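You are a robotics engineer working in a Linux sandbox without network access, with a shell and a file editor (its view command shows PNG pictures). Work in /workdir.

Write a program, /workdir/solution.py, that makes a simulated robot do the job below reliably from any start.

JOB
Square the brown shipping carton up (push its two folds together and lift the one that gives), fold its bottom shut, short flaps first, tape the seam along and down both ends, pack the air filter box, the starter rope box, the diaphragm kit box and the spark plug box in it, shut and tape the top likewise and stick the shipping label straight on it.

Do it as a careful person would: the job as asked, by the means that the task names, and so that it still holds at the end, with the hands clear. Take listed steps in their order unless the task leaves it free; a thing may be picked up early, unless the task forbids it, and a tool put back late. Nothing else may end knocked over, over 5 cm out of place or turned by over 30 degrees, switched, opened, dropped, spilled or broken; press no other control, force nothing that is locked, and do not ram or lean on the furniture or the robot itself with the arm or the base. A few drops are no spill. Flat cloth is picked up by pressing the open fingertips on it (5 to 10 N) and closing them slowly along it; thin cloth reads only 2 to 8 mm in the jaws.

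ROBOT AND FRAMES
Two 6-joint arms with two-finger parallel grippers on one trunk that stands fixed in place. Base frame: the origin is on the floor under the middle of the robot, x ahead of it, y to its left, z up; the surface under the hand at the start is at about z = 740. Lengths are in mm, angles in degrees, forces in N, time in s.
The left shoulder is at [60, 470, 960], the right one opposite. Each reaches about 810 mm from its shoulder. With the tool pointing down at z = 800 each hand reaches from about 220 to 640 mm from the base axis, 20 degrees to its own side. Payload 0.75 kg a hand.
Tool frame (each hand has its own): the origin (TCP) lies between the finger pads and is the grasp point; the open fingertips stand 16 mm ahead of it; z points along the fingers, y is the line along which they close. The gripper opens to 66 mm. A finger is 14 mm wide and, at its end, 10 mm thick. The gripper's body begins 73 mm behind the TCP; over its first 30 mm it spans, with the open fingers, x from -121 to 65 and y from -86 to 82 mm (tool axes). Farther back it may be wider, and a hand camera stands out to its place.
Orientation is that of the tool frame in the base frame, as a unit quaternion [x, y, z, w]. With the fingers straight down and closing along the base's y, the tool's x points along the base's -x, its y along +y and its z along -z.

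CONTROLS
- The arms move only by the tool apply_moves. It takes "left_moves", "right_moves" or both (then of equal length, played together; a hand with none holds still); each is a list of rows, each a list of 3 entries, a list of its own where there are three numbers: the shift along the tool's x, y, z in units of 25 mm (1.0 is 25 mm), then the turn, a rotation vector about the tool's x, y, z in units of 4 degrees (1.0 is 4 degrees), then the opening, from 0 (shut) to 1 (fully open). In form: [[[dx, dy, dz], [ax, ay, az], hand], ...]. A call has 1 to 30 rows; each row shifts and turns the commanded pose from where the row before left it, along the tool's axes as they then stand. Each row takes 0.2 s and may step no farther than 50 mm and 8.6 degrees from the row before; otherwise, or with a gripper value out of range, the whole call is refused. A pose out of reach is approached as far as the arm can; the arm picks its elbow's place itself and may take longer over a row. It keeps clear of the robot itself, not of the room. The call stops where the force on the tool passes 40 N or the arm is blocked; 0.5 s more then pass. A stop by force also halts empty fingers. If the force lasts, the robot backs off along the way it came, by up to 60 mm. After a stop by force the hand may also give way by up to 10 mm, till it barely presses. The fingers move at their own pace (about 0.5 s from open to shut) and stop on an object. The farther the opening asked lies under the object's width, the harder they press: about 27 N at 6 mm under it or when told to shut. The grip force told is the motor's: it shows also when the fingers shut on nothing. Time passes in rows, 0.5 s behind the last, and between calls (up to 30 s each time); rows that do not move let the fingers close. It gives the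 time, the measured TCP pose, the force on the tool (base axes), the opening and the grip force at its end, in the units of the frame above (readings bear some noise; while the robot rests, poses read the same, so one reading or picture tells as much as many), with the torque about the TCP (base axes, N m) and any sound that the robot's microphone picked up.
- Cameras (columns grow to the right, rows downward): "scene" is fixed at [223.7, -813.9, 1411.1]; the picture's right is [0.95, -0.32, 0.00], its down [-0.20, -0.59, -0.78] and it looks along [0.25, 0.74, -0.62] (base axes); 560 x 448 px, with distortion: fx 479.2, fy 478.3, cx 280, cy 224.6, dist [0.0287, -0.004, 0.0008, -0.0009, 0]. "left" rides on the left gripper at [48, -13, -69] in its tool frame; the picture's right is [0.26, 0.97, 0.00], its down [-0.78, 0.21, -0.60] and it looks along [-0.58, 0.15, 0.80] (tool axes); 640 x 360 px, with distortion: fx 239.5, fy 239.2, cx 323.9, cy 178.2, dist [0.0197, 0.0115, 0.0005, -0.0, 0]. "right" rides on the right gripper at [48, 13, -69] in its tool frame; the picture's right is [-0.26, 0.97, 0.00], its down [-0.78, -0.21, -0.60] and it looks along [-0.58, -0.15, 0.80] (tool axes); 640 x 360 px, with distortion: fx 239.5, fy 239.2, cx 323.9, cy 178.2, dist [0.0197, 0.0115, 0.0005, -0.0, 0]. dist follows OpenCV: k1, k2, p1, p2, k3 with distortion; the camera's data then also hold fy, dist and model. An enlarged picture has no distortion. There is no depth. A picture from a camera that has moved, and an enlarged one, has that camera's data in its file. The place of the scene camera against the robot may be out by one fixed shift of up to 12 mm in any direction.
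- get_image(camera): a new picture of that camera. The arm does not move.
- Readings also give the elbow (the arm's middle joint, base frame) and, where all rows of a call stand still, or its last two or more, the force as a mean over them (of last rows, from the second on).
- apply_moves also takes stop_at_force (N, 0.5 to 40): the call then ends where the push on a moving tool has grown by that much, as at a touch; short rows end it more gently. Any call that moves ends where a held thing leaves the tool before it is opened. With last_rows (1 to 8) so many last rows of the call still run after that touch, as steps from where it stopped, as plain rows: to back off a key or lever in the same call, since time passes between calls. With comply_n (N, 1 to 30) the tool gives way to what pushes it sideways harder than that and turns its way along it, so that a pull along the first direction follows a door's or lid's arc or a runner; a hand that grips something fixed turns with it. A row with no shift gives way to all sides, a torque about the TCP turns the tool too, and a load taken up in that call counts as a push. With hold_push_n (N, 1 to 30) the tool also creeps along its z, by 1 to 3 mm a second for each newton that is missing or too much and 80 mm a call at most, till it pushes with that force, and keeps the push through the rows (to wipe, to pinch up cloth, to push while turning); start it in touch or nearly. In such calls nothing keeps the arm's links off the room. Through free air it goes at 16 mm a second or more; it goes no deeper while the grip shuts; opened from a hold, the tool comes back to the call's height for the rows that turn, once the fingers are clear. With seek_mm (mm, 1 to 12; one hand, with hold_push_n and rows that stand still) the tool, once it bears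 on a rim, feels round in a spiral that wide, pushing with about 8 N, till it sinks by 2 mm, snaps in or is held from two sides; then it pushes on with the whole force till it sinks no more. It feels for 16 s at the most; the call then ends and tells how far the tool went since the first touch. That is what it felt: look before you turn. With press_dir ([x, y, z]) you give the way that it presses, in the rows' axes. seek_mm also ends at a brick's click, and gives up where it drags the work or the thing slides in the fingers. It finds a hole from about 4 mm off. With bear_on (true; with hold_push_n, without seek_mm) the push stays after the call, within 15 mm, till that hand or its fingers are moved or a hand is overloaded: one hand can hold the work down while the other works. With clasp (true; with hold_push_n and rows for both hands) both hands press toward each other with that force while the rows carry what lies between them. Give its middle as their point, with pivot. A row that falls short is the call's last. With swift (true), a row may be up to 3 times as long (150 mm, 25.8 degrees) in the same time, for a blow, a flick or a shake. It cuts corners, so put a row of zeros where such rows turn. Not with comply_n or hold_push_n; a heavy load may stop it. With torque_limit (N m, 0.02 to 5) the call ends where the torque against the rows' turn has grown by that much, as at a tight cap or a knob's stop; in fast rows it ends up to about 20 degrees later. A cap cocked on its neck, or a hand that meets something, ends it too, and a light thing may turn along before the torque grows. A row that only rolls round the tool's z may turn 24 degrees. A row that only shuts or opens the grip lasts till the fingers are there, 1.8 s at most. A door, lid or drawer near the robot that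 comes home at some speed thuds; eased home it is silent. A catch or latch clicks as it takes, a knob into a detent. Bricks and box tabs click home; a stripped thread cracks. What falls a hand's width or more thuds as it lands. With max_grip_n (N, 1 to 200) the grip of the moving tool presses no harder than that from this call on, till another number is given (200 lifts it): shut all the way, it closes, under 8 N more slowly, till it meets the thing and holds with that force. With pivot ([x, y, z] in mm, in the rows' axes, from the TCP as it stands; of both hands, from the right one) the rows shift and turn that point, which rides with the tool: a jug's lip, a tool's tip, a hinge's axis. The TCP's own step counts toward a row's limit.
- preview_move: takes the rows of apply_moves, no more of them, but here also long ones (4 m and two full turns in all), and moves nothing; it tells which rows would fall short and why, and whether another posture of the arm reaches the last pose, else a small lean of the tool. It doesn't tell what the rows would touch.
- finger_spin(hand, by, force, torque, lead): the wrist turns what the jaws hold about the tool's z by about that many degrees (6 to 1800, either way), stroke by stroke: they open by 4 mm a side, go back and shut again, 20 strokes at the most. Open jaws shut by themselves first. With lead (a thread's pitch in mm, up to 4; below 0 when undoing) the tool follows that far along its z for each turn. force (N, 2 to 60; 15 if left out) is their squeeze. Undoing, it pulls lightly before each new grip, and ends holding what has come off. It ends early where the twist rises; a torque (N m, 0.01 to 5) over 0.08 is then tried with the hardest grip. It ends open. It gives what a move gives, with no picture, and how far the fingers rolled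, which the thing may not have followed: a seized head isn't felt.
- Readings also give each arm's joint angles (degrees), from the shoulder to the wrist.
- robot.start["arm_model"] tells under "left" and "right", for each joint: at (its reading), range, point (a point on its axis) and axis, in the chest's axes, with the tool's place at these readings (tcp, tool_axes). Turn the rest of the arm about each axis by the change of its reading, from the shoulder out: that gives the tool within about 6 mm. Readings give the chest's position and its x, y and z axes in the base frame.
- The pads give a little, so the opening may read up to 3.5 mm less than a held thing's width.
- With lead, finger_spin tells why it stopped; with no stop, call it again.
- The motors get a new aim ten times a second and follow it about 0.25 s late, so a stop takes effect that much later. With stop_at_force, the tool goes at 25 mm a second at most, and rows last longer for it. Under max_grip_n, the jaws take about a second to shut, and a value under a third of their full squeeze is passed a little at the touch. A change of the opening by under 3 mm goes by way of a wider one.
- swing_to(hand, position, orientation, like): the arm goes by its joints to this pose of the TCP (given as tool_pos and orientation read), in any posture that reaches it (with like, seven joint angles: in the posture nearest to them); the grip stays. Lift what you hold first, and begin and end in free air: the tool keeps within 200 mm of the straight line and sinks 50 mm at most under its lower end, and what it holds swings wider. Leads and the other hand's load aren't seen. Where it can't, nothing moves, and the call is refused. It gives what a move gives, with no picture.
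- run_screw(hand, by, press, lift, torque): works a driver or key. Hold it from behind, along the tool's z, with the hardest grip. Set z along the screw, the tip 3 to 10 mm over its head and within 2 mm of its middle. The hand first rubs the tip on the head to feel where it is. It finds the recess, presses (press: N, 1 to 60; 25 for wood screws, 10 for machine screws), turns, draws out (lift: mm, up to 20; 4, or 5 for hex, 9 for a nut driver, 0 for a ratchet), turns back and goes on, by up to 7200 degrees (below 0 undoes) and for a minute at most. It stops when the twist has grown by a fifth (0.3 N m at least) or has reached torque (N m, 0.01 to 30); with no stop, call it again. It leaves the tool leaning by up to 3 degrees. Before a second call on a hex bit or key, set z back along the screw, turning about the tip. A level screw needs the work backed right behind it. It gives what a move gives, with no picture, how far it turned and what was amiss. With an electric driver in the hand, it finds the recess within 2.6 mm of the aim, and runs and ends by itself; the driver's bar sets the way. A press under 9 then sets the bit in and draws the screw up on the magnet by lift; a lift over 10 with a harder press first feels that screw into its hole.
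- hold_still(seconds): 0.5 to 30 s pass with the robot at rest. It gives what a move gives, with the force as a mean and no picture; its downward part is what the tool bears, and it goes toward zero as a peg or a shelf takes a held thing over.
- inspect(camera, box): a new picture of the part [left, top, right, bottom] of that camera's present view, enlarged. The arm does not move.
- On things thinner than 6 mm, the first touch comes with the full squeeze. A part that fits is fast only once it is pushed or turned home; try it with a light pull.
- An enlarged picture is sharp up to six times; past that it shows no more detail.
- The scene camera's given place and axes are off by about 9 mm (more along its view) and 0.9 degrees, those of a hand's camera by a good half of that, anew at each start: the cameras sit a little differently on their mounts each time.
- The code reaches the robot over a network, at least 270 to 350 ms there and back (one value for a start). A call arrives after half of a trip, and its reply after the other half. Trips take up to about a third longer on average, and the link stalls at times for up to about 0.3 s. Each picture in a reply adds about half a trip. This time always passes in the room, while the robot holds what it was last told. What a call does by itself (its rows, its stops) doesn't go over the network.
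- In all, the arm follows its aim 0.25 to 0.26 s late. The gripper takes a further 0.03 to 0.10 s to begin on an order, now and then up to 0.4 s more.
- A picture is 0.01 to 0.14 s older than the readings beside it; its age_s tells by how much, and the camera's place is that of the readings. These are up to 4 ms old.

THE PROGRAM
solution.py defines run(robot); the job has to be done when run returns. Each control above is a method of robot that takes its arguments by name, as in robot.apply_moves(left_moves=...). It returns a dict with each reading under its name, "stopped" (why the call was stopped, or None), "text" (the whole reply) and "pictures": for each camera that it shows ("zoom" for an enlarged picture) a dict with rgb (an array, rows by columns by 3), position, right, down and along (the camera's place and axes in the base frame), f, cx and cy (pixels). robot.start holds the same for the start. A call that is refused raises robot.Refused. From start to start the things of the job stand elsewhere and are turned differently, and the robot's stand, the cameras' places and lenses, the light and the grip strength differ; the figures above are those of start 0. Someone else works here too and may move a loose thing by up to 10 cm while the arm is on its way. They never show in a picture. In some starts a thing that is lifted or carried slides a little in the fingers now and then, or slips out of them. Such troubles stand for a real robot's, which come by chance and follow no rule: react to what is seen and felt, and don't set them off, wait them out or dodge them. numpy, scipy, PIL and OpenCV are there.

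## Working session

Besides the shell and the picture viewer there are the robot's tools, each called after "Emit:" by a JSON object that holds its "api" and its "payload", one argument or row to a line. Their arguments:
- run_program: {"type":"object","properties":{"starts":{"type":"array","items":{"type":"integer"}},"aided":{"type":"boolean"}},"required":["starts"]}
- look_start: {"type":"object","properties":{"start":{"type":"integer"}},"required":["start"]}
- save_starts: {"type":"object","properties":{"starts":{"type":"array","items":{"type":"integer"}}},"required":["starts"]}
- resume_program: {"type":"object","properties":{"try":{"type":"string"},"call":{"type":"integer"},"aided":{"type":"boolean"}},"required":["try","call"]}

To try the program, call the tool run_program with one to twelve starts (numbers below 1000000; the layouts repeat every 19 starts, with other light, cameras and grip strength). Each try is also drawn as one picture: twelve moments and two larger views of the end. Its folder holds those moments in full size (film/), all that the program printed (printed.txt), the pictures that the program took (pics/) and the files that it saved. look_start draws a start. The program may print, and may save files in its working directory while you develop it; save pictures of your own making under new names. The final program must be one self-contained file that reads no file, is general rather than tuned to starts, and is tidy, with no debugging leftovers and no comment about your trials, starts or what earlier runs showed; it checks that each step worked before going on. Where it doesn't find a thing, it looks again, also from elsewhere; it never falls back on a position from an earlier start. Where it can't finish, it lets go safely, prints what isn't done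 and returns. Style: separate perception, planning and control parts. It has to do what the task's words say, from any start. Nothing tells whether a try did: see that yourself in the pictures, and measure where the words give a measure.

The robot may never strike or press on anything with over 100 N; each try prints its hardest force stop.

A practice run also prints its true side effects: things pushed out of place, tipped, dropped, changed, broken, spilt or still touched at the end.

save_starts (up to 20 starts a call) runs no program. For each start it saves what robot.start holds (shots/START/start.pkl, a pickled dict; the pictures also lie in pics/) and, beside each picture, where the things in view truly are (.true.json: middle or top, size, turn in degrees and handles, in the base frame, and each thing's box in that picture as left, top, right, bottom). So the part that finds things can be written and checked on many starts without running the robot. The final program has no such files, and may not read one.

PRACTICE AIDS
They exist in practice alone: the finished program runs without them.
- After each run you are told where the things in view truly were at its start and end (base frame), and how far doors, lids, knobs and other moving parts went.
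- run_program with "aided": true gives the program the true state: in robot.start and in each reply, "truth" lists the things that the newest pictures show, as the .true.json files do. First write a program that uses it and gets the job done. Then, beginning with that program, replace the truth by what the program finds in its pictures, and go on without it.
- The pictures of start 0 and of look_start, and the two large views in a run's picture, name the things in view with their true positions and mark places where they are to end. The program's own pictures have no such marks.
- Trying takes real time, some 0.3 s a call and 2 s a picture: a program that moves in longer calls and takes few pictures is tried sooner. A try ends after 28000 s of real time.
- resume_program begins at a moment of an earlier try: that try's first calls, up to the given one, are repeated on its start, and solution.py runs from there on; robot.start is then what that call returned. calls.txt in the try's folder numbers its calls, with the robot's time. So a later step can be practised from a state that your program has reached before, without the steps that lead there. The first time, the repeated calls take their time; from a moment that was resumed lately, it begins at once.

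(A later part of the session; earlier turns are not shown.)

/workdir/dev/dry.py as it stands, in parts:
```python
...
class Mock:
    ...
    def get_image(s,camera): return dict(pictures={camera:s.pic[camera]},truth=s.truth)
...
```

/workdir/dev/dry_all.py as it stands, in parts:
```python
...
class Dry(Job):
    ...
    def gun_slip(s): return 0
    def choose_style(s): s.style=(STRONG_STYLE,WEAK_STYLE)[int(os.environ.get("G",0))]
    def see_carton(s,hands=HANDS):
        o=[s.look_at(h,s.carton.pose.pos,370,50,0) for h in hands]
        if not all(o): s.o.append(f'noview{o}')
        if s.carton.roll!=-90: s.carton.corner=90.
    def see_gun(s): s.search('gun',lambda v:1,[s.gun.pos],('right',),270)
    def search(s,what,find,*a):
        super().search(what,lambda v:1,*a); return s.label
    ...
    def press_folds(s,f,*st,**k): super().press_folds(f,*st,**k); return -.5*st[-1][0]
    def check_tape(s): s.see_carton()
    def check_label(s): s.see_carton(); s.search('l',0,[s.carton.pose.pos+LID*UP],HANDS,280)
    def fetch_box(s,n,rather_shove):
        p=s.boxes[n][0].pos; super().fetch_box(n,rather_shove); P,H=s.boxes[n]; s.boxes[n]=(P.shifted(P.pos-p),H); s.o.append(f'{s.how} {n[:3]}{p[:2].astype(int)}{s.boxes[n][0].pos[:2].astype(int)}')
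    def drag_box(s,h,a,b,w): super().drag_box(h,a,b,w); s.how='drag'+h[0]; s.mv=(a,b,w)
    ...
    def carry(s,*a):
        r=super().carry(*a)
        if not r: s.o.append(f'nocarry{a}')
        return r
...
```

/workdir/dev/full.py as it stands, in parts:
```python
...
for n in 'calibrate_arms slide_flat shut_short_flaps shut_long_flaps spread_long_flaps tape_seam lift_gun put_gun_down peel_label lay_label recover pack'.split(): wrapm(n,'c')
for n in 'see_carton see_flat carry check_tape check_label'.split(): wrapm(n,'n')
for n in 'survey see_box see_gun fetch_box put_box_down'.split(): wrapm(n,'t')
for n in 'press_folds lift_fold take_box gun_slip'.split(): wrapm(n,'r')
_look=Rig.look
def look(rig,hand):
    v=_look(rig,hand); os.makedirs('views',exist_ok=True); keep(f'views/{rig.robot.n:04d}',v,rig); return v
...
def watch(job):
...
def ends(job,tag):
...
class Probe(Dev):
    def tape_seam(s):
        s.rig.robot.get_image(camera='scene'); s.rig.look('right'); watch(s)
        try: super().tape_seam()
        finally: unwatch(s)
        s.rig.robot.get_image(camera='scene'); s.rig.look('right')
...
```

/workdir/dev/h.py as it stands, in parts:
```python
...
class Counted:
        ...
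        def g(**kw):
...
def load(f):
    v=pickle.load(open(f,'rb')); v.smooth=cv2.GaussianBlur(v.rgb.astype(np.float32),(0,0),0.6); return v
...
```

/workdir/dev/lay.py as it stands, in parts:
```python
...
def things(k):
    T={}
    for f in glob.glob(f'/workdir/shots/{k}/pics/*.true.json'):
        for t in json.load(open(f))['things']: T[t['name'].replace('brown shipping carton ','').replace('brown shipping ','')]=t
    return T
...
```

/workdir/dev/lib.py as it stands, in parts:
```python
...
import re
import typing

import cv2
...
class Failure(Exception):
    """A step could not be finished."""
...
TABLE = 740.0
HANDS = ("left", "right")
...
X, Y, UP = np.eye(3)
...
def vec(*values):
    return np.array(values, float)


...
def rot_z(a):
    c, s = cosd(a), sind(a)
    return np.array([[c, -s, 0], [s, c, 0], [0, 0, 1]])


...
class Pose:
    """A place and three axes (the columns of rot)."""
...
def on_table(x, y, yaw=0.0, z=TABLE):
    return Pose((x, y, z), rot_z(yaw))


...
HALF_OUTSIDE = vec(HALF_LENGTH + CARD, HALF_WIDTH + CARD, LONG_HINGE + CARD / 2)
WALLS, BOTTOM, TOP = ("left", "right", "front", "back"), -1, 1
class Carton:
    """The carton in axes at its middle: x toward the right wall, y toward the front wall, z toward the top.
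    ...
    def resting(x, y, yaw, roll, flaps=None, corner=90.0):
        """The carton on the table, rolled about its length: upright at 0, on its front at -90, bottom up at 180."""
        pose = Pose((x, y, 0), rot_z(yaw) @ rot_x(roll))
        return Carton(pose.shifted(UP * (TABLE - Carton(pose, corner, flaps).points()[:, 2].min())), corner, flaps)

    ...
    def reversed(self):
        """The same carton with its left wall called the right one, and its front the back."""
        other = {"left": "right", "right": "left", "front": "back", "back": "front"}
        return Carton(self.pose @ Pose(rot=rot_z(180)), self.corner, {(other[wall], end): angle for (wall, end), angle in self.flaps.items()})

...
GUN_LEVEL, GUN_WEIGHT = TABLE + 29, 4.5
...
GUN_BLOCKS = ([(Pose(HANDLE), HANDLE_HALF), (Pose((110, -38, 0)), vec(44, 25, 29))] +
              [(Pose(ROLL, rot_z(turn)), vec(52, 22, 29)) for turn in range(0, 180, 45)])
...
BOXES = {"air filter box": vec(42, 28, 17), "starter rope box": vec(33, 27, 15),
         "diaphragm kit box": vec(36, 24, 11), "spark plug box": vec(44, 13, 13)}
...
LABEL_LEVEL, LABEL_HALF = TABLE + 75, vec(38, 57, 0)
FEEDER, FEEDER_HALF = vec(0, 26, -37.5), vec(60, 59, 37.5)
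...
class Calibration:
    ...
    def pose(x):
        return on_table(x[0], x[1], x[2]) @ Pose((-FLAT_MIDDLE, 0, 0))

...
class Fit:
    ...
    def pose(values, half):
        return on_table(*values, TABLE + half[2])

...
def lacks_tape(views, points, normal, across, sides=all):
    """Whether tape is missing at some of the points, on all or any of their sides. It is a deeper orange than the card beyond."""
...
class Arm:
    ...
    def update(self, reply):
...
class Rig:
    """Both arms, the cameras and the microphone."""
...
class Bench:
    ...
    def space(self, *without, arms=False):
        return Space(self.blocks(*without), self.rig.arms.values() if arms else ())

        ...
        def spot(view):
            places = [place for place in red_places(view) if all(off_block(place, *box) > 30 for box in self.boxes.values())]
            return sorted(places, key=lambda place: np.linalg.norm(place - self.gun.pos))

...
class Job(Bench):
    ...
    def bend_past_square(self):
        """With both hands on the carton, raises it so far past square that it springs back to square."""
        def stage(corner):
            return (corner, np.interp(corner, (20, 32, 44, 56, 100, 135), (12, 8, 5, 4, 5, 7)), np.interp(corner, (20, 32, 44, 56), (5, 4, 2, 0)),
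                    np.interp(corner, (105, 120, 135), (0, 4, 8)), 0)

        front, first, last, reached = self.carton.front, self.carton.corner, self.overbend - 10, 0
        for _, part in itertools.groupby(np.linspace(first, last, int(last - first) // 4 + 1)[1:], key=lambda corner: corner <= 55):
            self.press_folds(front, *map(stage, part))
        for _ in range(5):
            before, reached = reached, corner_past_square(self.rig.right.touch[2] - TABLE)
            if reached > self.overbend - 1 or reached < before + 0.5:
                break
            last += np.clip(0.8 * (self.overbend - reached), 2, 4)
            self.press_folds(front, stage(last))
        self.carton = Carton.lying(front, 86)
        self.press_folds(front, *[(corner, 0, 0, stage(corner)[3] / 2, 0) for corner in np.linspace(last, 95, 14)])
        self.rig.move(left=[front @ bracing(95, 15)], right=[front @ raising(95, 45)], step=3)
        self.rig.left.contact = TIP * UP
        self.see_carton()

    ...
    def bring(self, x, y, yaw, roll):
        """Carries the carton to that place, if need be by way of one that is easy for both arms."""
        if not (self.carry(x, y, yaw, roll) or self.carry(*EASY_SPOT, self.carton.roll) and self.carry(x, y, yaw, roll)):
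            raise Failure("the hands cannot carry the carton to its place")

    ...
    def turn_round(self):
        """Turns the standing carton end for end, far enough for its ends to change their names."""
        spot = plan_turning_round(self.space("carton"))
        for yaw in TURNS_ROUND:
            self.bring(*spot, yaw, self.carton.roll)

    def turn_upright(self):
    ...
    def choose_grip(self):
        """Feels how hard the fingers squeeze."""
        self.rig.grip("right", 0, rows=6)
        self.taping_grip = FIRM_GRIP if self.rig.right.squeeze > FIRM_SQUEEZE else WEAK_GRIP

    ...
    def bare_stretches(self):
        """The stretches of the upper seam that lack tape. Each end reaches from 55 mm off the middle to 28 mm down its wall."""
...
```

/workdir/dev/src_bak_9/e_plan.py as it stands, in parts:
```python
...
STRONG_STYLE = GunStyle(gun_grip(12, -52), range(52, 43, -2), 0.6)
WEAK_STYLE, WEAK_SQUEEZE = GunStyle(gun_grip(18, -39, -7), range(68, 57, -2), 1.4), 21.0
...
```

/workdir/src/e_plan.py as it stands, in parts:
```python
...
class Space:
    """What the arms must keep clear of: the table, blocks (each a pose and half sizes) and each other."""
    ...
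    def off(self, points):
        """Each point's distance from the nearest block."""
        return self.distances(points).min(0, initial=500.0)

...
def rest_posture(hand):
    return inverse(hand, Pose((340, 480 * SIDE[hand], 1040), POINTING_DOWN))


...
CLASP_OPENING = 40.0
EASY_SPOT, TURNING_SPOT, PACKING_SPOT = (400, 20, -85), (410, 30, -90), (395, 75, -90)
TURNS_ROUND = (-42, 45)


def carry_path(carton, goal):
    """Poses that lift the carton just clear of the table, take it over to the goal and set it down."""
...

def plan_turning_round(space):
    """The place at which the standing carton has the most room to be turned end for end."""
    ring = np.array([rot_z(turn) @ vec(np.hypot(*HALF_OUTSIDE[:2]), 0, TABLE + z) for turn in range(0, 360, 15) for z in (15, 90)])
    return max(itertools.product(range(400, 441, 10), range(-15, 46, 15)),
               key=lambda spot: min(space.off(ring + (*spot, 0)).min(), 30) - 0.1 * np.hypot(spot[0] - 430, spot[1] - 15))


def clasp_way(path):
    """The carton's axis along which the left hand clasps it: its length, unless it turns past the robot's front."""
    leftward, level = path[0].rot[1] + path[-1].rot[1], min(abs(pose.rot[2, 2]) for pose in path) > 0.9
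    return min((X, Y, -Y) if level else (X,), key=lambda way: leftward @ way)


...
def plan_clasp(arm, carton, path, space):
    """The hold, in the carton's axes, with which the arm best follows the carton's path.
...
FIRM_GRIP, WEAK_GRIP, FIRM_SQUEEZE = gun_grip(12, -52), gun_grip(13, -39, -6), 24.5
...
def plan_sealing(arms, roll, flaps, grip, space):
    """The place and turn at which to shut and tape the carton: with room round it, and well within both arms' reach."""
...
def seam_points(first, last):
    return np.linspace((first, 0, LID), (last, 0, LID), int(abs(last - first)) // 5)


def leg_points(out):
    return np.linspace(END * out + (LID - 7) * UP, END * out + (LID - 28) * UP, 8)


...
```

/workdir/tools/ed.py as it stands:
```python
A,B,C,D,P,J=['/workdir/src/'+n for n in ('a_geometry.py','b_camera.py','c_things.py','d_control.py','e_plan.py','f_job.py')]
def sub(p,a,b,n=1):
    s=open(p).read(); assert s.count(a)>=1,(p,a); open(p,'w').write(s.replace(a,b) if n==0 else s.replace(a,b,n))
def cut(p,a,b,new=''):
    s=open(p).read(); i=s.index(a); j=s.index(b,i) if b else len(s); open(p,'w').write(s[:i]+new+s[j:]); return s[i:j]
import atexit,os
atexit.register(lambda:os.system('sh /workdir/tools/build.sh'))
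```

```bash
cd /workdir; PYTHONPATH=tools python3 - <<'E'
from ed import *
sub(A,'import typing\n','')
sub(P,'''EASY_SPOT, TURNING_SPOT, PACKING_SPOT = (400, 20, -85), (410, 30, -90), (395, 75, -90)
TURNS_ROUND = (-42, 45)
''','''TURNING_SPOT, PACKING_SPOT = (410, 30, -90), (395, 75, -90)
EASY_SPOTS, TURNS_ROUND = ((400, 20, -85), (430, 15, -45), (430, 15, -135)), (-42, 45)
''')
sub(J,'''        if not (self.carry(x, y, yaw, roll) or self.carry(*EASY_SPOT, self.carton.roll) and self.carry(x, y, yaw, roll)):
''','''        detours = (self.carry(*spot, self.carton.roll) for spot in EASY_SPOTS)
        if not (self.carry(x, y, yaw, roll) or any(detours) and self.carry(x, y, yaw, roll)):
''')
sub('/workdir/dev/full.py',"'see_carton see_flat carry check_tape check_label'","'see_carton see_flat carry check_label'")
sub('/workdir/dev/full.py',"'press_folds lift_fold take_box gun_slip'","'press_folds lift_fold take_box gun_slip bare_stretches'")
sub('/workdir/dev/full.py',"""    def tape_seam(s):
        s.rig.robot.get_image(camera='scene'); s.rig.look('right'); watch(s)
        try: super().tape_seam()""","""    def tape_seam(s,bare):
        s.rig.robot.get_image(camera='scene'); s.rig.look('right'); watch(s)
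        try: super().tape_seam(bare)""")
sub('/workdir/dev/full.py',"""    def check_tape(s):
        try: super().check_tape()
        finally: ends(s,'top' if s.carton.roll==0 else 'bot')
""","")
sub('/workdir/dev/dry_all.py','''    def choose_style(s): s.style=(STRONG_STYLE,WEAK_STYLE)[int(os.environ.get("G",0))]
''','''    def choose_grip(s): s.taping_grip=(FIRM_GRIP,WEAK_GRIP)[int(os.environ.get("G",0))]
    def tape_seam(s,bare):
        super().tape_seam(bare); s.bare_={'left end'} if len(bare)==3 and s.taping_grip is WEAK_GRIP else set()
    def turn_round(s):
        s.o.append(f"turn{plan_turning_round(s.space('carton'))}"); super().turn_round()
''')
sub('/workdir/dev/dry_all.py','''        if s.carton.roll!=-90: s.carton.corner=90.
''','''        if s.carton.roll!=-90: s.carton.corner=90.
        if s.carton.roll!=-90 and s.carton.pose.yaw>0: s.carton=s.carton.reversed()
''')
sub('/workdir/dev/dry_all.py','''    def check_tape(s): s.see_carton()
''','''    def bare_stretches(s):
        lib.lacks_tape=lambda v,*a:(len(v)>1 and a[-1] is all and s.o.append('noclose'))
        return super().bare_stretches() or s.bare_
''')
E
cat > dev/t_tape2.py <<'E'
from h import *
import re
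for a in sys.argv[1:]:
    r,ns=a.split(':'); d=glob.glob(f'../runs/{r[:3]}_start{r[3:]}')[0]
    vs=[load(f'{d}/views/{int(n):04d}.view') for n in ns.split(',')]
    line=[l for l in open(d+'/notes.txt') if l.startswith(f'[{int(ns.split(",")[1])} ') and 'see_carton' in l][0]
    m=re.search(r'K\[\s*(\S+)\s+(\S+)\s+(\S+)\] y(\S+).*err \[(.*)\]',line); x,y,z,yaw=map(float,m.groups()[:4]); e=np.array(m.group(5).split(),float)
    at=Pose(vec(x,y,z)+e,rot_z(yaw))
    print(a,[lacks_tape(vs[:2],at@seam_points(*p),UP,at.rot@Y,any) for p in((-104,-55),(-55,55),(55,104))],[lacks_tape([v],at@leg_points(o),at.rot@o,at.rot@Y,all) for v,o in zip(vs[2:],(-X,X))])
E
cd dev; python3 t_tape2.py 07554:319,321,323,327 07554:594,596,598,602 07574:337,339,341,345 07574:669,671,673,677 07666:558,560,562,566 07657:893,895,897,901 07657:418,420,422,426 07566:315,317,319,323 07657:325,327,329,333; (G=1 python3 dry_all.py 99 0 2 > /tmp/d1.txt 2>&1 &  G=1 python3 dry_all.py 99 9 14 > /tmp/d2.txt 2>&1; wait); cat /tmp/d1.txt /tmp/d2.txt
```

```text
07554:319,321,323,327 [False, False, False] [False, False]
07554:594,596,598,602 [False, False, False] [False, False]
07574:337,339,341,345 [False, False, False] [False, False]
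07574:669,671,673,677 [False, False, False] [False, False]
07666:558,560,562,566 [False, True, True] [False, False]
07657:893,895,897,901 [True, False, False] [True, True]
07657:418,420,422,426 [False, False, False] [False, False]
07566:315,317,319,323 [False, False, False] [True, False]
07657:325,327,329,333 [True, True, True] [True, True]
Traceback (most recent call last):
  File "/workdir/dev/dry_all.py", line 78, in <module>
    try: step()
         ~~~~^^
  File "/workdir/dev/lib.py", line 2849, in seal
    bare = self.lay_strip(bare)
  File "/workdir/dev/lib.py", line 2836, in lay_strip
    return self.bare_stretches()
           ~~~~~~~~~~~~~~~~~~~^^
  File "/workdir/dev/dry_all.py", line 48, in bare_stretches
    return super().bare_stretches() or s.bare_
           ~~~~~~~~~~~~~~~~~~~~~~^^
  File "/workdir/dev/lib.py", line 2824, in bare_stretches
    lacking = {"middle": lid_lacks(-55, 55), "left end": lid_lacks(-104, -55) or wall_lacks("left", -X),
                         ~~~~~~~~~^^^^^^^^^
  File "/workdir/dev/lib.py", line 2815, in lid_lacks
    return lacks_tape(views, at @ seam_points(first, last), UP, at.rot @ Y, any)
  File "/workdir/dev/dry_all.py", line 47, in <lambda>
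    lib.lacks_tape=lambda v,*a:(len(v)>1 and a[-1] is all and s.o.append('noclose'))
                                ~~~^^^
TypeError: object of type 'NoneType' has no len()
Traceback (most recent call last):
  File "/workdir/dev/dry_all.py", line 78, in <module>
    try: step()
         ~~~~^^
  File "/workdir/dev/lib.py", line 2849, in seal
    bare = self.lay_strip(bare)
  File "/workdir/dev/lib.py", line 2836, in lay_strip
    return self.bare_stretches()
           ~~~~~~~~~~~~~~~~~~~^^
  File "/workdir/dev/dry_all.py", line 48, in bare_stretches
    return super().bare_stretches() or s.bare_
           ~~~~~~~~~~~~~~~~~~~~~~^^
  File "/workdir/dev/lib.py", line 2824, in bare_stretches
    lacking = {"middle": lid_lacks(-55, 55), "left end": lid_lacks(-104, -55) or wall_lacks("left", -X),
                         ~~~~~~~~~^^^^^^^^^
  File "/workdir/dev/lib.py", line 2815, in lid_lacks
    return lacks_tape(views, at @ seam_points(first, last), UP, at.rot @ Y, any)
  File "/workdir/dev/dry_all.py", line 47, in <lambda>
    lib.lacks_tape=lambda v,*a:(len(v)>1 and a[-1] is all and s.o.append('noclose'))
                                ~~~^^^
TypeError: object of type 'NoneType' has no len()
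```

```bash
cd /workdir; PYTHONPATH=tools python3 - <<'E'
from ed import *
sub('/workdir/dev/dry_all.py','''s.carton=s.carton.reversed()
''','''s.carton=s.carton.reversed()
        return [1,1]
''')
E
cd dev; (G=1 python3 dry_all.py 99 0 2 > /tmp/d1.txt 2>&1 &  G=1 python3 dry_all.py 99 9 14 > /tmp/d2.txt 2>&1; wait); cat /tmp/d1.txt /tmp/d2.txt
```

```text
0 t1529 c154 spa sta dia dragr air[629 -78][523  67] air slide[-15  15] turn(430, 15) turn(430, 15)
2 t1199 c113 air spa sta dragl dia[619  77][492 183] dia slide[30  0] turn(430, 15) turn(430, 15) nocarry(430, 15, -42, 0.0) nocarry(430, 15, -42, 0.0) FAIL shutting and taping the top: the hands cannot carry the carton to its place @seal>turn_round>turn_round>bring carry/feeder/r=13
9 t1537 c152 air dia dragl spa[650  86][526 255] spa slide[-70   0] dragr sta[639 -85][550  36] sta slide[  0 -15] turn(430, 15) turn(430, 15)
14 t1163 c121 spa sta dragl dia[615 103][541 283] dia slide[-30   0] turn(430, 15) turn(430, 15) nocarry(430, 15, -42, 0.0) nocarry(430, 15, -42, 0.0) FAIL shutting and taping the top: the hands cannot carry the carton to its place @seal>turn_round>turn_round>bring press_folds/box/l=12 bend_past_square/box/l=14
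```

```bash
cd /workdir/dev; cat > t_turn2.py <<'E'
from h import *
from lay import things
class Rb: pass
Rb.start=pickle.load(open('/workdir/shots/14/start.pkl','rb')); rig=Rig(Rb)
for h in HANDS: rig.arms[h].aim=rest_posture(h)
def space_of(k):
    T=things(k); t=T['shipping label']; L=on_table(*t['centre'][:2],t['yaw'],LABEL_LEVEL); f=T.get('carton',dict(centre=[430,10]))['centre']
    t=T.get('red tape gun',dict(centre=[f[0]+44,f[1]-401],yaw=10)); G=on_table(*t['centre'][:2],t['yaw'],GUN_LEVEL)
    fx=max(f[0]+265,max(T[n]['centre'][0] for n in BOXES)+40)
    return Space([(L@Pose(FEEDER),FEEDER_HALF),(L,LABEL_HALF)]+[(G@p,h) for p,h in GUN_BLOCKS]+[(Pose((fx+b+100,L.pos[1]+335,TABLE)),vec(100,250,H)) for b,H in((0,60),(25,130),(60,280))]),L,fx
def flaps(roll):
    fl={(w,BOTTOM):90. for w in WALLS}
    if roll==0: fl.update({(w,TOP):90. for w in WALLS})
    return fl
def ok(a,b,roll,sp):
    c=Carton.resting(*a,roll,flaps(roll)); g=Carton.resting(*b,roll,flaps(roll)); path=carry_path(c,g.pose)
    return ''.join('-' if plan_clasp(rig.arms[h],c,path,sp) is None else h[0] for h in HANDS)
if __name__=='__main__':
  for k in map(int,sys.argv[1:]):
    sp,L,fx=space_of(k); S=plan_sealing(rig.arms,0,flaps(0),WEAK_GRIP,sp); print(k,L.pos[:2],fx,S)
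    for p in ((430,15),(410,15),(430,45),(410,45),(410,75),(430,75)):
        print('  ',p,[ok(S,(*p,y),0,sp)+' '+ok((*p,y),(*p,45),0,sp) for y in(-42,-48,-54)],ok((*p,-135),S,0,sp),flush=True)
E
python3 t_turn2.py 2 14
```

```text
2 [ 604. -196.] 668.0 (396, -28, -64)
   (430, 15) ['l- lr', 'lr lr', 'lr lr'] lr
   (410, 15) ['lr lr', 'lr lr', 'lr --'] lr
   (430, 45) ['l- lr', 'lr lr', 'lr lr'] lr
   (410, 45) ['l- lr', 'lr l-', 'lr lr'] lr
   (410, 75) ['l- lr', 'lr lr', 'lr lr'] lr
   (430, 75) ['l- lr', 'l- lr', 'lr lr'] lr
14 [ 605. -170.] 670.0 (388, -28, -64)
   (430, 15) ['l- l-', 'lr l-', 'lr l-'] lr
   (410, 15) ['lr lr', 'lr l-', 'lr --'] lr
   (430, 45) ['l- lr', 'lr l-', 'lr lr'] lr
   (410, 45) ['l- lr', 'lr l-', 'lr lr'] lr
   (410, 75) ['l- lr', 'lr lr', 'lr lr'] lr
   (430, 75) ['l- lr', 'l- lr', 'lr lr'] lr
```

```bash
cd /workdir; PYTHONPATH=tools python3 - <<'E'
from ed import *
cut(P,'def plan_turning_round(','def clasp_way(','''def turning_spots(space):
    """Places at which the standing carton may be turned end for end, those with room round them first."""
    ring = np.array([rot_z(turn) @ vec(np.hypot(*HALF_OUTSIDE[:2]), 0, TABLE + z) for turn in range(0, 360, 15) for z in (15, 90)])
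    return sorted(itertools.product(range(395, 441, 15), range(-15, 76, 15)),
                  key=lambda spot: 0.1 * np.hypot(spot[0] - 420, spot[1] - 35) - min(space.off(ring + (*spot, 0)).min(), 30))[:16]


''')
sub(P,'(430, 15, -45), (430, 15, -135)), (-42, 45)','(420, 30, -45), (420, 30, -135)), ((-44, -49), (45, 40))')
sub(J,'''        spot = plan_turning_round(self.space("carton"))
        for yaw in TURNS_ROUND:
            self.bring(*spot, yaw, self.carton.roll)
''','''        spots, roll = turning_spots(self.space("carton")), self.carton.roll
        for yaws in TURNS_ROUND:
            if not any(self.carry(*spot, yaw, roll) for spot in spots for yaw in yaws):
                raise Failure("the hands cannot turn the carton round")
''')
sub('/workdir/dev/dry_all.py','''s.o.append(f"turn{plan_turning_round(s.space('carton'))}"); super''','super')
E
cd dev; cat > t_turn3.py <<'E'
from t_turn2 import *
rng=np.random.default_rng(0)
for k in map(int,sys.argv[1:]):
    sp,L,fx=space_of(k); o=[]; t=time.time()
    for roll in (0,180):
        S=plan_sealing(rig.arms,roll,flaps(roll),WEAK_GRIP,sp); at=vec(*S); spots=turning_spots(sp)
        for yaws in TURNS_ROUND:
            at=at+rng.normal(size=3)*(4,4,1.5)
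            for n,g in enumerate((*s,y) for s in spots for y in yaws):
                if ok(at,g,roll,sp)=='lr': break
            else: o.append('FAIL'); break
            o.append(f'{n}{g}'); at=vec(*g)
        at=at+rng.normal(size=3)*(4,4,1.5)-(0,0,180); o.append(ok(at,S,roll,sp)+(' easy:'+ok(at,EASY_SPOTS[0],roll,sp)))
    print(k,*o,f'{time.time()-t:.0f}s',flush=True)
E
(python3 t_turn3.py 0 1 2 3 4 5 6 7 8 9 > /tmp/d1.txt 2>&1 & python3 t_turn3.py 10 11 12 13 14 15 16 17 18 > /tmp/d2.txt 2>&1; wait); cat /tmp/d1.txt /tmp/d2.txt
```

```text
0 0(425, 30, -44) 0(425, 30, 45) lr easy:lr 0(425, 30, -44) 0(425, 30, 45) lr easy:lr 9s
1 1(425, 30, -49) 0(425, 30, 45) lr easy:lr 0(425, 30, -44) 0(425, 30, 45) lr easy:lr 11s
2 1(425, 30, -49) 0(425, 30, 45) lr easy:lr 0(425, 30, -44) 0(425, 30, 45) lr easy:lr 12s
3 1(410, 30, -49) FAIL -- easy:-- 0(410, 30, -44) 0(410, 30, 45) lr easy:lr 28s
4 0(425, 30, -44) 0(425, 30, 45) lr easy:lr 0(425, 30, -44) 0(425, 30, 45) lr easy:lr 11s
5 0(425, 30, -44) 0(425, 30, 45) lr easy:lr 0(425, 30, -44) 0(425, 30, 45) lr easy:lr 9s
6 0(425, 30, -44) 0(425, 30, 45) lr easy:lr 0(425, 30, -44) 0(425, 30, 45) lr easy:lr 11s
7 0(425, 30, -44) 0(425, 30, 45) lr easy:lr 0(425, 30, -44) 0(425, 30, 45) lr easy:lr 8s
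8 0(410, 30, -44) 12(410, 60, 45) lr easy:lr 0(410, 30, -44) 0(410, 30, 45) lr easy:lr 18s
9 0(425, 30, -44) 0(425, 30, 45) lr easy:lr 0(425, 30, -44) 0(425, 30, 45) lr easy:lr 8s
10 0(425, 30, -44) 0(425, 30, 45) lr easy:lr 0(425, 30, -44) 0(425, 30, 45) lr easy:lr 9s
11 0(425, 30, -44) 0(425, 30, 45) lr easy:lr 0(425, 30, -44) 0(425, 30, 45) lr easy:lr 12s
12 0(425, 30, -44) 0(425, 30, 45) lr easy:lr 0(425, 30, -44) 0(425, 30, 45) lr easy:lr 9s
13 0(425, 30, -44) 0(425, 30, 45) lr easy:lr 0(425, 30, -44) 0(425, 30, 45) lr easy:lr 9s
14 1(425, 30, -49) 1(425, 30, 40) -r easy:lr 0(425, 30, -44) 0(425, 30, 45) lr easy:lr 13s
15 1(425, 30, -49) 1(425, 30, 40) -r easy:lr 0(425, 30, -44) 0(425, 30, 45) lr easy:lr 13s
16 0(425, 30, -44) 0(425, 30, 45) lr easy:lr 0(425, 30, -44) 0(425, 30, 45) lr easy:lr 10s
17 0(425, 30, -44) 0(425, 30, 45) lr easy:lr 0(425, 30, -44) 0(425, 30, 45) lr easy:lr 9s
18 0(425, 30, -44) 0(425, 30, 45) lr easy:lr 0(425, 30, -44) 0(425, 30, 45) lr easy:lr 8s
```

```bash
cd /workdir/dev; python3 - <<'E'
from t_turn2 import *
for k in (3,8):
    sp,L,fx=space_of(k); S=plan_sealing(rig.arms,0,flaps(0),WEAK_GRIP,sp); print(k,L.pos[:2],L.yaw,fx,S,turning_spots(sp))
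    for p in ((410,30),(410,45),(410,60),(395,45),(425,60),(410,75)):
        print('  ',p,[ok(S,(*p,y),0,sp)+' '+ok((*p,y),(*p,45),0,sp)+' '+ok((*p,y),(410,70,45),0,sp) for y in(-38,-44,-49,-54)],flush=True)
E
```

```text
3 [ 515. -258.] -99.0 582.0 (420, -28, -62) [(410, 30), (410, 45), (410, 15), (395, 30), (395, 45), (410, 60), (395, 15), (395, 60), (410, 0), (410, 75), (395, 0), (395, 75), (410, -15), (395, -15), (425, 30), (425, 45)]
   (410, 30) ['l- lr lr', 'l- l- l-', 'lr l- l-', 'lr -- -r']
   (410, 45) ['l- lr lr', 'l- l- l-', 'lr l- l-', 'lr -r -r']
   (410, 60) ['l- lr lr', 'l- l- l-', 'lr l- l-', 'lr -r -r']
   (395, 45) ['l- l- l-', 'lr lr l-', 'lr l- l-', 'lr l- l-']
   (425, 60) ['l- lr lr', 'l- lr -r', 'l- -r -r', 'lr -r -r']
   (410, 75) ['l- lr lr', 'l- lr lr', 'lr lr lr', 'lr -r -r']
8 [ 599. -103.] -100.0 662.0 (396, -28, -62) [(410, 30), (425, 45), (410, 45), (395, 30), (425, 60), (395, 45), (410, 60), (395, 15), (395, 60), (425, 75), (410, 75), (395, 0), (440, 75), (395, 75), (440, 60), (410, 15)]
   (410, 30) ['l- l- lr', 'lr l- l-', 'lr l- l-', 'lr l- lr']
   (410, 45) ['l- lr lr', 'lr l- l-', 'lr l- l-', 'lr lr lr']
   (410, 60) ['l- lr lr', 'l- l- l-', 'lr l- l-', 'lr lr lr']
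   (395, 45) ['l- l- l-', 'lr l- l-', 'lr l- l-', 'lr l- l-']
   (425, 60) ['l- l- lr', 'l- l- lr', 'lr l- lr', 'lr l- -r']
   (410, 75) ['l- lr lr', 'l- lr lr', 'lr lr lr', 'lr lr lr']
```

```bash
cd /workdir; PYTHONPATH=tools python3 - <<'E'
from ed import *
sub(P,'((-44, -49), (45, 40))','(46, -12, -42, -49)')
sub(P,'.min(), 30))[:16]','.min(), 30))[:12]')
sub(J,'''        for yaws in TURNS_ROUND:
            if not any(self.carry(*spot, yaw, roll) for spot in spots for yaw in yaws):
                raise Failure("the hands cannot turn the carton round")
''','''        for _ in range(5):
            yaws = [yaw for yaw in TURNS_ROUND if yaw > self.carton.pose.yaw + 6]
            if any(self.carry(*spot, yaw, roll) for yaw in yaws for spot in spots) and self.carton.pose.yaw < -100:
                return
        raise Failure("the hands cannot turn the carton round")
''')
E
cd dev; cat > t_turn3.py <<'E'
from t_turn2 import *
rng=np.random.default_rng(1)
for k in map(int,sys.argv[1:]):
    sp,L,fx=space_of(k); o=[]; t=time.time()
    for roll in (0,0,180):
        S=plan_sealing(rig.arms,roll,flaps(roll),WEAK_GRIP,sp); at=vec(*S); spots=turning_spots(sp)
        while at[2]<20:
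            at=at+rng.normal(size=3)*(4,4,1.5)
            for n,g in enumerate((*s,y) for y in TURNS_ROUND if y>at[2]+6 for s in spots):
                if ok(at,g,roll,sp)=='lr': break
            else: o.append('FAIL'); break
            o.append(f'{g}'.replace(' ','')); at=vec(*g)
        at=at+rng.normal(size=3)*(4,4,1.5)-(0,0,180); o.append(ok(at,S,roll,sp)+'/'+ok(at,EASY_SPOTS[0],roll,sp)+' |')
    print(k,*o,f'{time.time()-t:.0f}s',flush=True)
E
(python3 t_turn3.py 3 8 0 2 > /tmp/d1.txt 2>&1 & python3 t_turn3.py 14 15 3 8 > /tmp/d2.txt 2>&1; wait); cat /tmp/d1.txt /tmp/d2.txt
```

```text
3 (410,30,-49) (410,30,-12) (410,30,46) lr/lr | (410,30,-49) (410,30,-12) (410,30,46) lr/lr | (410,30,46) lr/lr | 80s
8 (410,30,-42) (395,30,46) lr/lr | (410,30,-42) (395,30,46) lr/lr | (410,30,46) lr/lr | 74s
0 (425,30,-42) (425,30,46) lr/lr | (425,30,-42) (425,30,46) lr/lr | (425,30,46) lr/lr | 52s
2 (410,30,-42) (395,30,46) lr/lr | (410,30,-42) (425,30,46) lr/lr | (425,30,46) lr/lr | 89s
14 (410,30,-42) (425,30,-12) (425,30,46) lr/lr | (410,30,-42) (410,30,46) lr/lr | (425,30,46) lr/lr | 65s
15 (410,30,-42) (410,30,46) lr/lr | (410,30,-42) (410,60,46) lr/lr | (425,30,46) lr/lr | 82s
3 (410,30,-49) (395,15,46) l-/lr | (410,30,-49) (410,30,-12) (410,30,46) l-/lr | (410,30,46) lr/lr | 90s
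8 (410,30,-12) (410,30,46) lr/lr | (410,30,-12) (410,30,46) lr/lr | (410,30,46) lr/lr | 42s
```

```bash
cd /workdir; grep -n "\.force\b\|sounds\|\.wait(\|\.reply\b" src/*.py | cut -c1-150; cat solution.py
```

```text
src/d_control.py:43:        self.force = np.array(reply.get(f"{self.hand}_mean force", value("contact_force")), float)
src/d_control.py:133:        self.reply, self.sounds = robot.start, []
src/d_control.py:136:        self.reply = reply
src/d_control.py:139:        for sounds in re.findall(r"^heard: (.*)$", reply["text"], re.MULTILINE):
src/d_control.py:140:            self.sounds += re.findall(r"\w+", sounds)
import sys; sys.path.insert(0,'/workdir/dev')
from full import *
def run(robot): drive(robot,cls=Probe)
```

Emit:
{"api": "run_program", "payload": {
  "starts": [66,48],
  "aided": true
}}

```text
start 66: the program ran to its end; ended at 2440 s after 1093 calls; force stops 0; side effects: none; picture: runs/077_start66/film.png
truly, at the start (base frame, mm): brown shipping carton middle [443.0, 7.0, 742.0], turned -95.0 degrees; air filter box middle [364.0, 311.0, 757.0], turned 65.0 degrees; brown shipping carton inside top [398.0, 11.0, 818.0], turned -95.0 degrees; starter rope box middle [639.0, -85.0, 755.0], turned 177.0 degrees; diaphragm kit box middle [417.0, 197.0, 751.0], turned 171.0 degrees; spark plug box middle [650.0, 86.0, 753.0], turned -91.0 degrees; shipping label middle [698.0, -257.0, 815.0], turned -82.0 degrees; brown shipping carton left bottom flap middle [361.0, 50.0, 748.0], turned to 0.0 degrees (shut 90.0, open 0.0); brown shipping carton left wall middle [446.0, 42.0, 748.0], turned to 2.0 degrees (shut 90.0, open 0.0); brown shipping carton front bottom flap middle [354.0, 15.0, 742.0], turned to 0.0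 degrees (shut 90.0, open 0.0); brown shipping carton left top flap middle [530.0, 34.0, 748.0], turned to 0.0 degrees (shut 90.0, open 0.0); rope pulley middle [670.0, -970.0, 753.0], turned -65.0 degrees; brown shipping carton front top flap middle [531.0, -1.0, 742.0], turned to 0.0 degrees (shut 90.0, open 0.0); shim board middle [560.0, -1095.0, 749.0], turned -90.0 degrees
truly, at the end (base frame, mm): brown shipping carton middle [359.0, -63.0, 792.0], turned 115.0 degrees; shipping label middle [698.0, -257.0, 815.0], turned -82.0 degrees; red tape gun middle [428.0, -390.0, 769.0], turned 18.0 degrees
truly, parts that move: brown shipping carton left bottom flap turns from 90 (shut) to 0 (open) degrees: 0 at the start, 0 to 110.7 on the way, 89.7 at the end; brown shipping carton left wall turns from 90 (shut) to 0 (open) degrees: 2 at the start, 2 to 135 on the way, 87.6 at the end; brown shipping carton front bottom flap turns from 90 (shut) to 0 (open) degrees: 0 at the start, -1.5 to 90.5 on the way, 90 at the end; brown shipping carton left top flap turns from 90 (shut) to 0 (open) degrees: 0 at the start, 0 to 95.4 on the way, 90 at the end; brown shipping carton front top flap turns from 90 (shut) to 0 (open) degrees: 0 at the start, -37.7 to 90.4 on the way, 90.3 at the end; brown shipping carton back bottom flap turns from 90 (shut) to 0 (open) degrees: 0 at the start, -1.5 to 90.3 on the way, 90 at the end; brown shipping carton back wall turns from 90 (shut) to 0 (open) degrees: 178 at the start, 45 to 178 on the way, 92.4 at the end; brown shipping carton back top flap turns from 90 (shut) to 0 (open) degrees: 0 at the start, -43.5 to 90.3 on the way, 90.3 at the end
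Mishap: the tape is missing on the left end and the right end.
Mishap: the tape gun is not in the hand.
Mishap: the tape is missing on the right end.
Mishap: the tape is missing on the left end and the right end.
Mishap: the tape is missing on the left end and the right end.
Mishap: the tape is missing on the left end and the right end.
Mishap: the tape is missing on the left end and the right end.
NOT DONE from 11 shutting and taping the top

start 48: the program ran to its end; ended at 1965 s after 818 calls; force stops 1, the hardest at 40 N; side effects: none; picture: runs/077_start48/film.png
truly, at the start (base frame, mm): brown shipping carton middle [339.0, 37.0, 742.0], turned -76.0 degrees; air filter box middle [360.0, 219.0, 757.0], turned 149.0 degrees; brown shipping carton inside top [296.0, 26.0, 818.0], turned -76.0 degrees; starter rope box middle [500.0, 190.0, 755.0], turned -170.0 degrees; diaphragm kit box middle [505.0, 385.0, 751.0], turned -174.0 degrees; spark plug box middle [365.0, 326.0, 753.0], turned -133.0 degrees; shipping label middle [659.0, -174.0, 815.0], turned -88.0 degrees; brown shipping carton back bottom flap middle [289.0, -130.0, 751.0], turned to 0.0 degrees (shut 90.0, open 0.0); brown shipping carton left top flap middle [413.0, 91.0, 748.0], turned to 0.0 degrees (shut 90.0, open 0.0); brown shipping carton front bottom flap middle [253.0, 15.0, 742.0], turned to 0.0 degrees (shut 90.0, open 0.0); brown shipping carton left wall middle [331.0, 71.0, 748.0], turned to 2.0 degrees (shut 90.0, open 0.0); brown shipping carton back wall middle [375.0, -109.0, 751.0], turned to 178.0 degrees (shut 90.0, open 0.0); brown shipping carton left bottom flap middle [248.0, 50.0, 748.0], turned to 0.0 degrees (shut 90.0, open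 0.0); brown shipping carton right bottom flap middle [302.0, -163.0, 744.0], turned to -0.0 degrees (shut 90.0, open 0.0); brown shipping carton right wall middle [384.0, -143.0, 744.0], turned to 2.0 degrees (shut 90.0, open 0.0); brown shipping carton front top flap middle [425.0, 58.0, 742.0], turned to 0.0 degrees (shut 90.0, open 0.0)
truly, at the end (base frame, mm): brown shipping carton middle [472.0, 98.0, 792.0], turned -93.0 degrees; shipping label middle [366.0, 99.0, 845.0], turned -3.0 degrees; brown shipping carton left wall middle [400.0, 210.0, 792.0], turned to 87.4 degrees (shut 90.0, open 0.0); brown shipping carton left top flap middle [400.0, 172.0, 839.0], turned to 89.9 degrees (shut 90.0, open 0.0); red tape gun middle [535.0, -359.0, 769.0], turned -3.0 degrees; brown shipping carton back top flap middle [356.0, 97.0, 843.0], turned to 90.2 degrees (shut 90.0, open 0.0); brown shipping carton front top flap middle [434.0, 99.0, 843.0], turned to 90.2 degrees (shut 90.0, open 0.0)
truly, parts that move: brown shipping carton back bottom flap turns from 90 (shut) to 0 (open) degrees: 0 at the start, -1.5 to 90.3 on the way, 90 at the end; brown shipping carton left top flap turns from 90 (shut) to 0 (open) degrees: 0 at the start, 0 to 98 on the way, 89.9 at the end; brown shipping carton front bottom flap turns from 90 (shut) to 0 (open) degrees: 0 at the start, -1.5 to 90.5 on the way, 90 at the end; brown shipping carton left wall turns from 90 (shut) to 0 (open) degrees: 2 at the start, 2 to 135 on the way, 87.4 at the end; brown shipping carton back wall turns from 90 (shut) to 0 (open) degrees: 178 at the start, 45 to 178 on the way, 92.6 at the end; brown shipping carton left bottom flap turns from 90 (shut) to 0 (open) degrees: 0 at the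 start, 0 to 111.6 on the way, 89.7 at the end; brown shipping carton right bottom flap turns from 90 (shut) to 0 (open) degrees: -0 at the start, -0 to 93.5 on the way, 89.7 at the end; brown shipping carton right wall turns from 90 (shut) to 0 (open) degrees: 2 at the start, 2 to 135 on the way, 87.4 at the end
Mishap: stopped in row 7 (right hand): the force on the tool passed its limit at 40 N (the readings are from after the stop); the commanded pose is now the measured one.
steps done to 13
```

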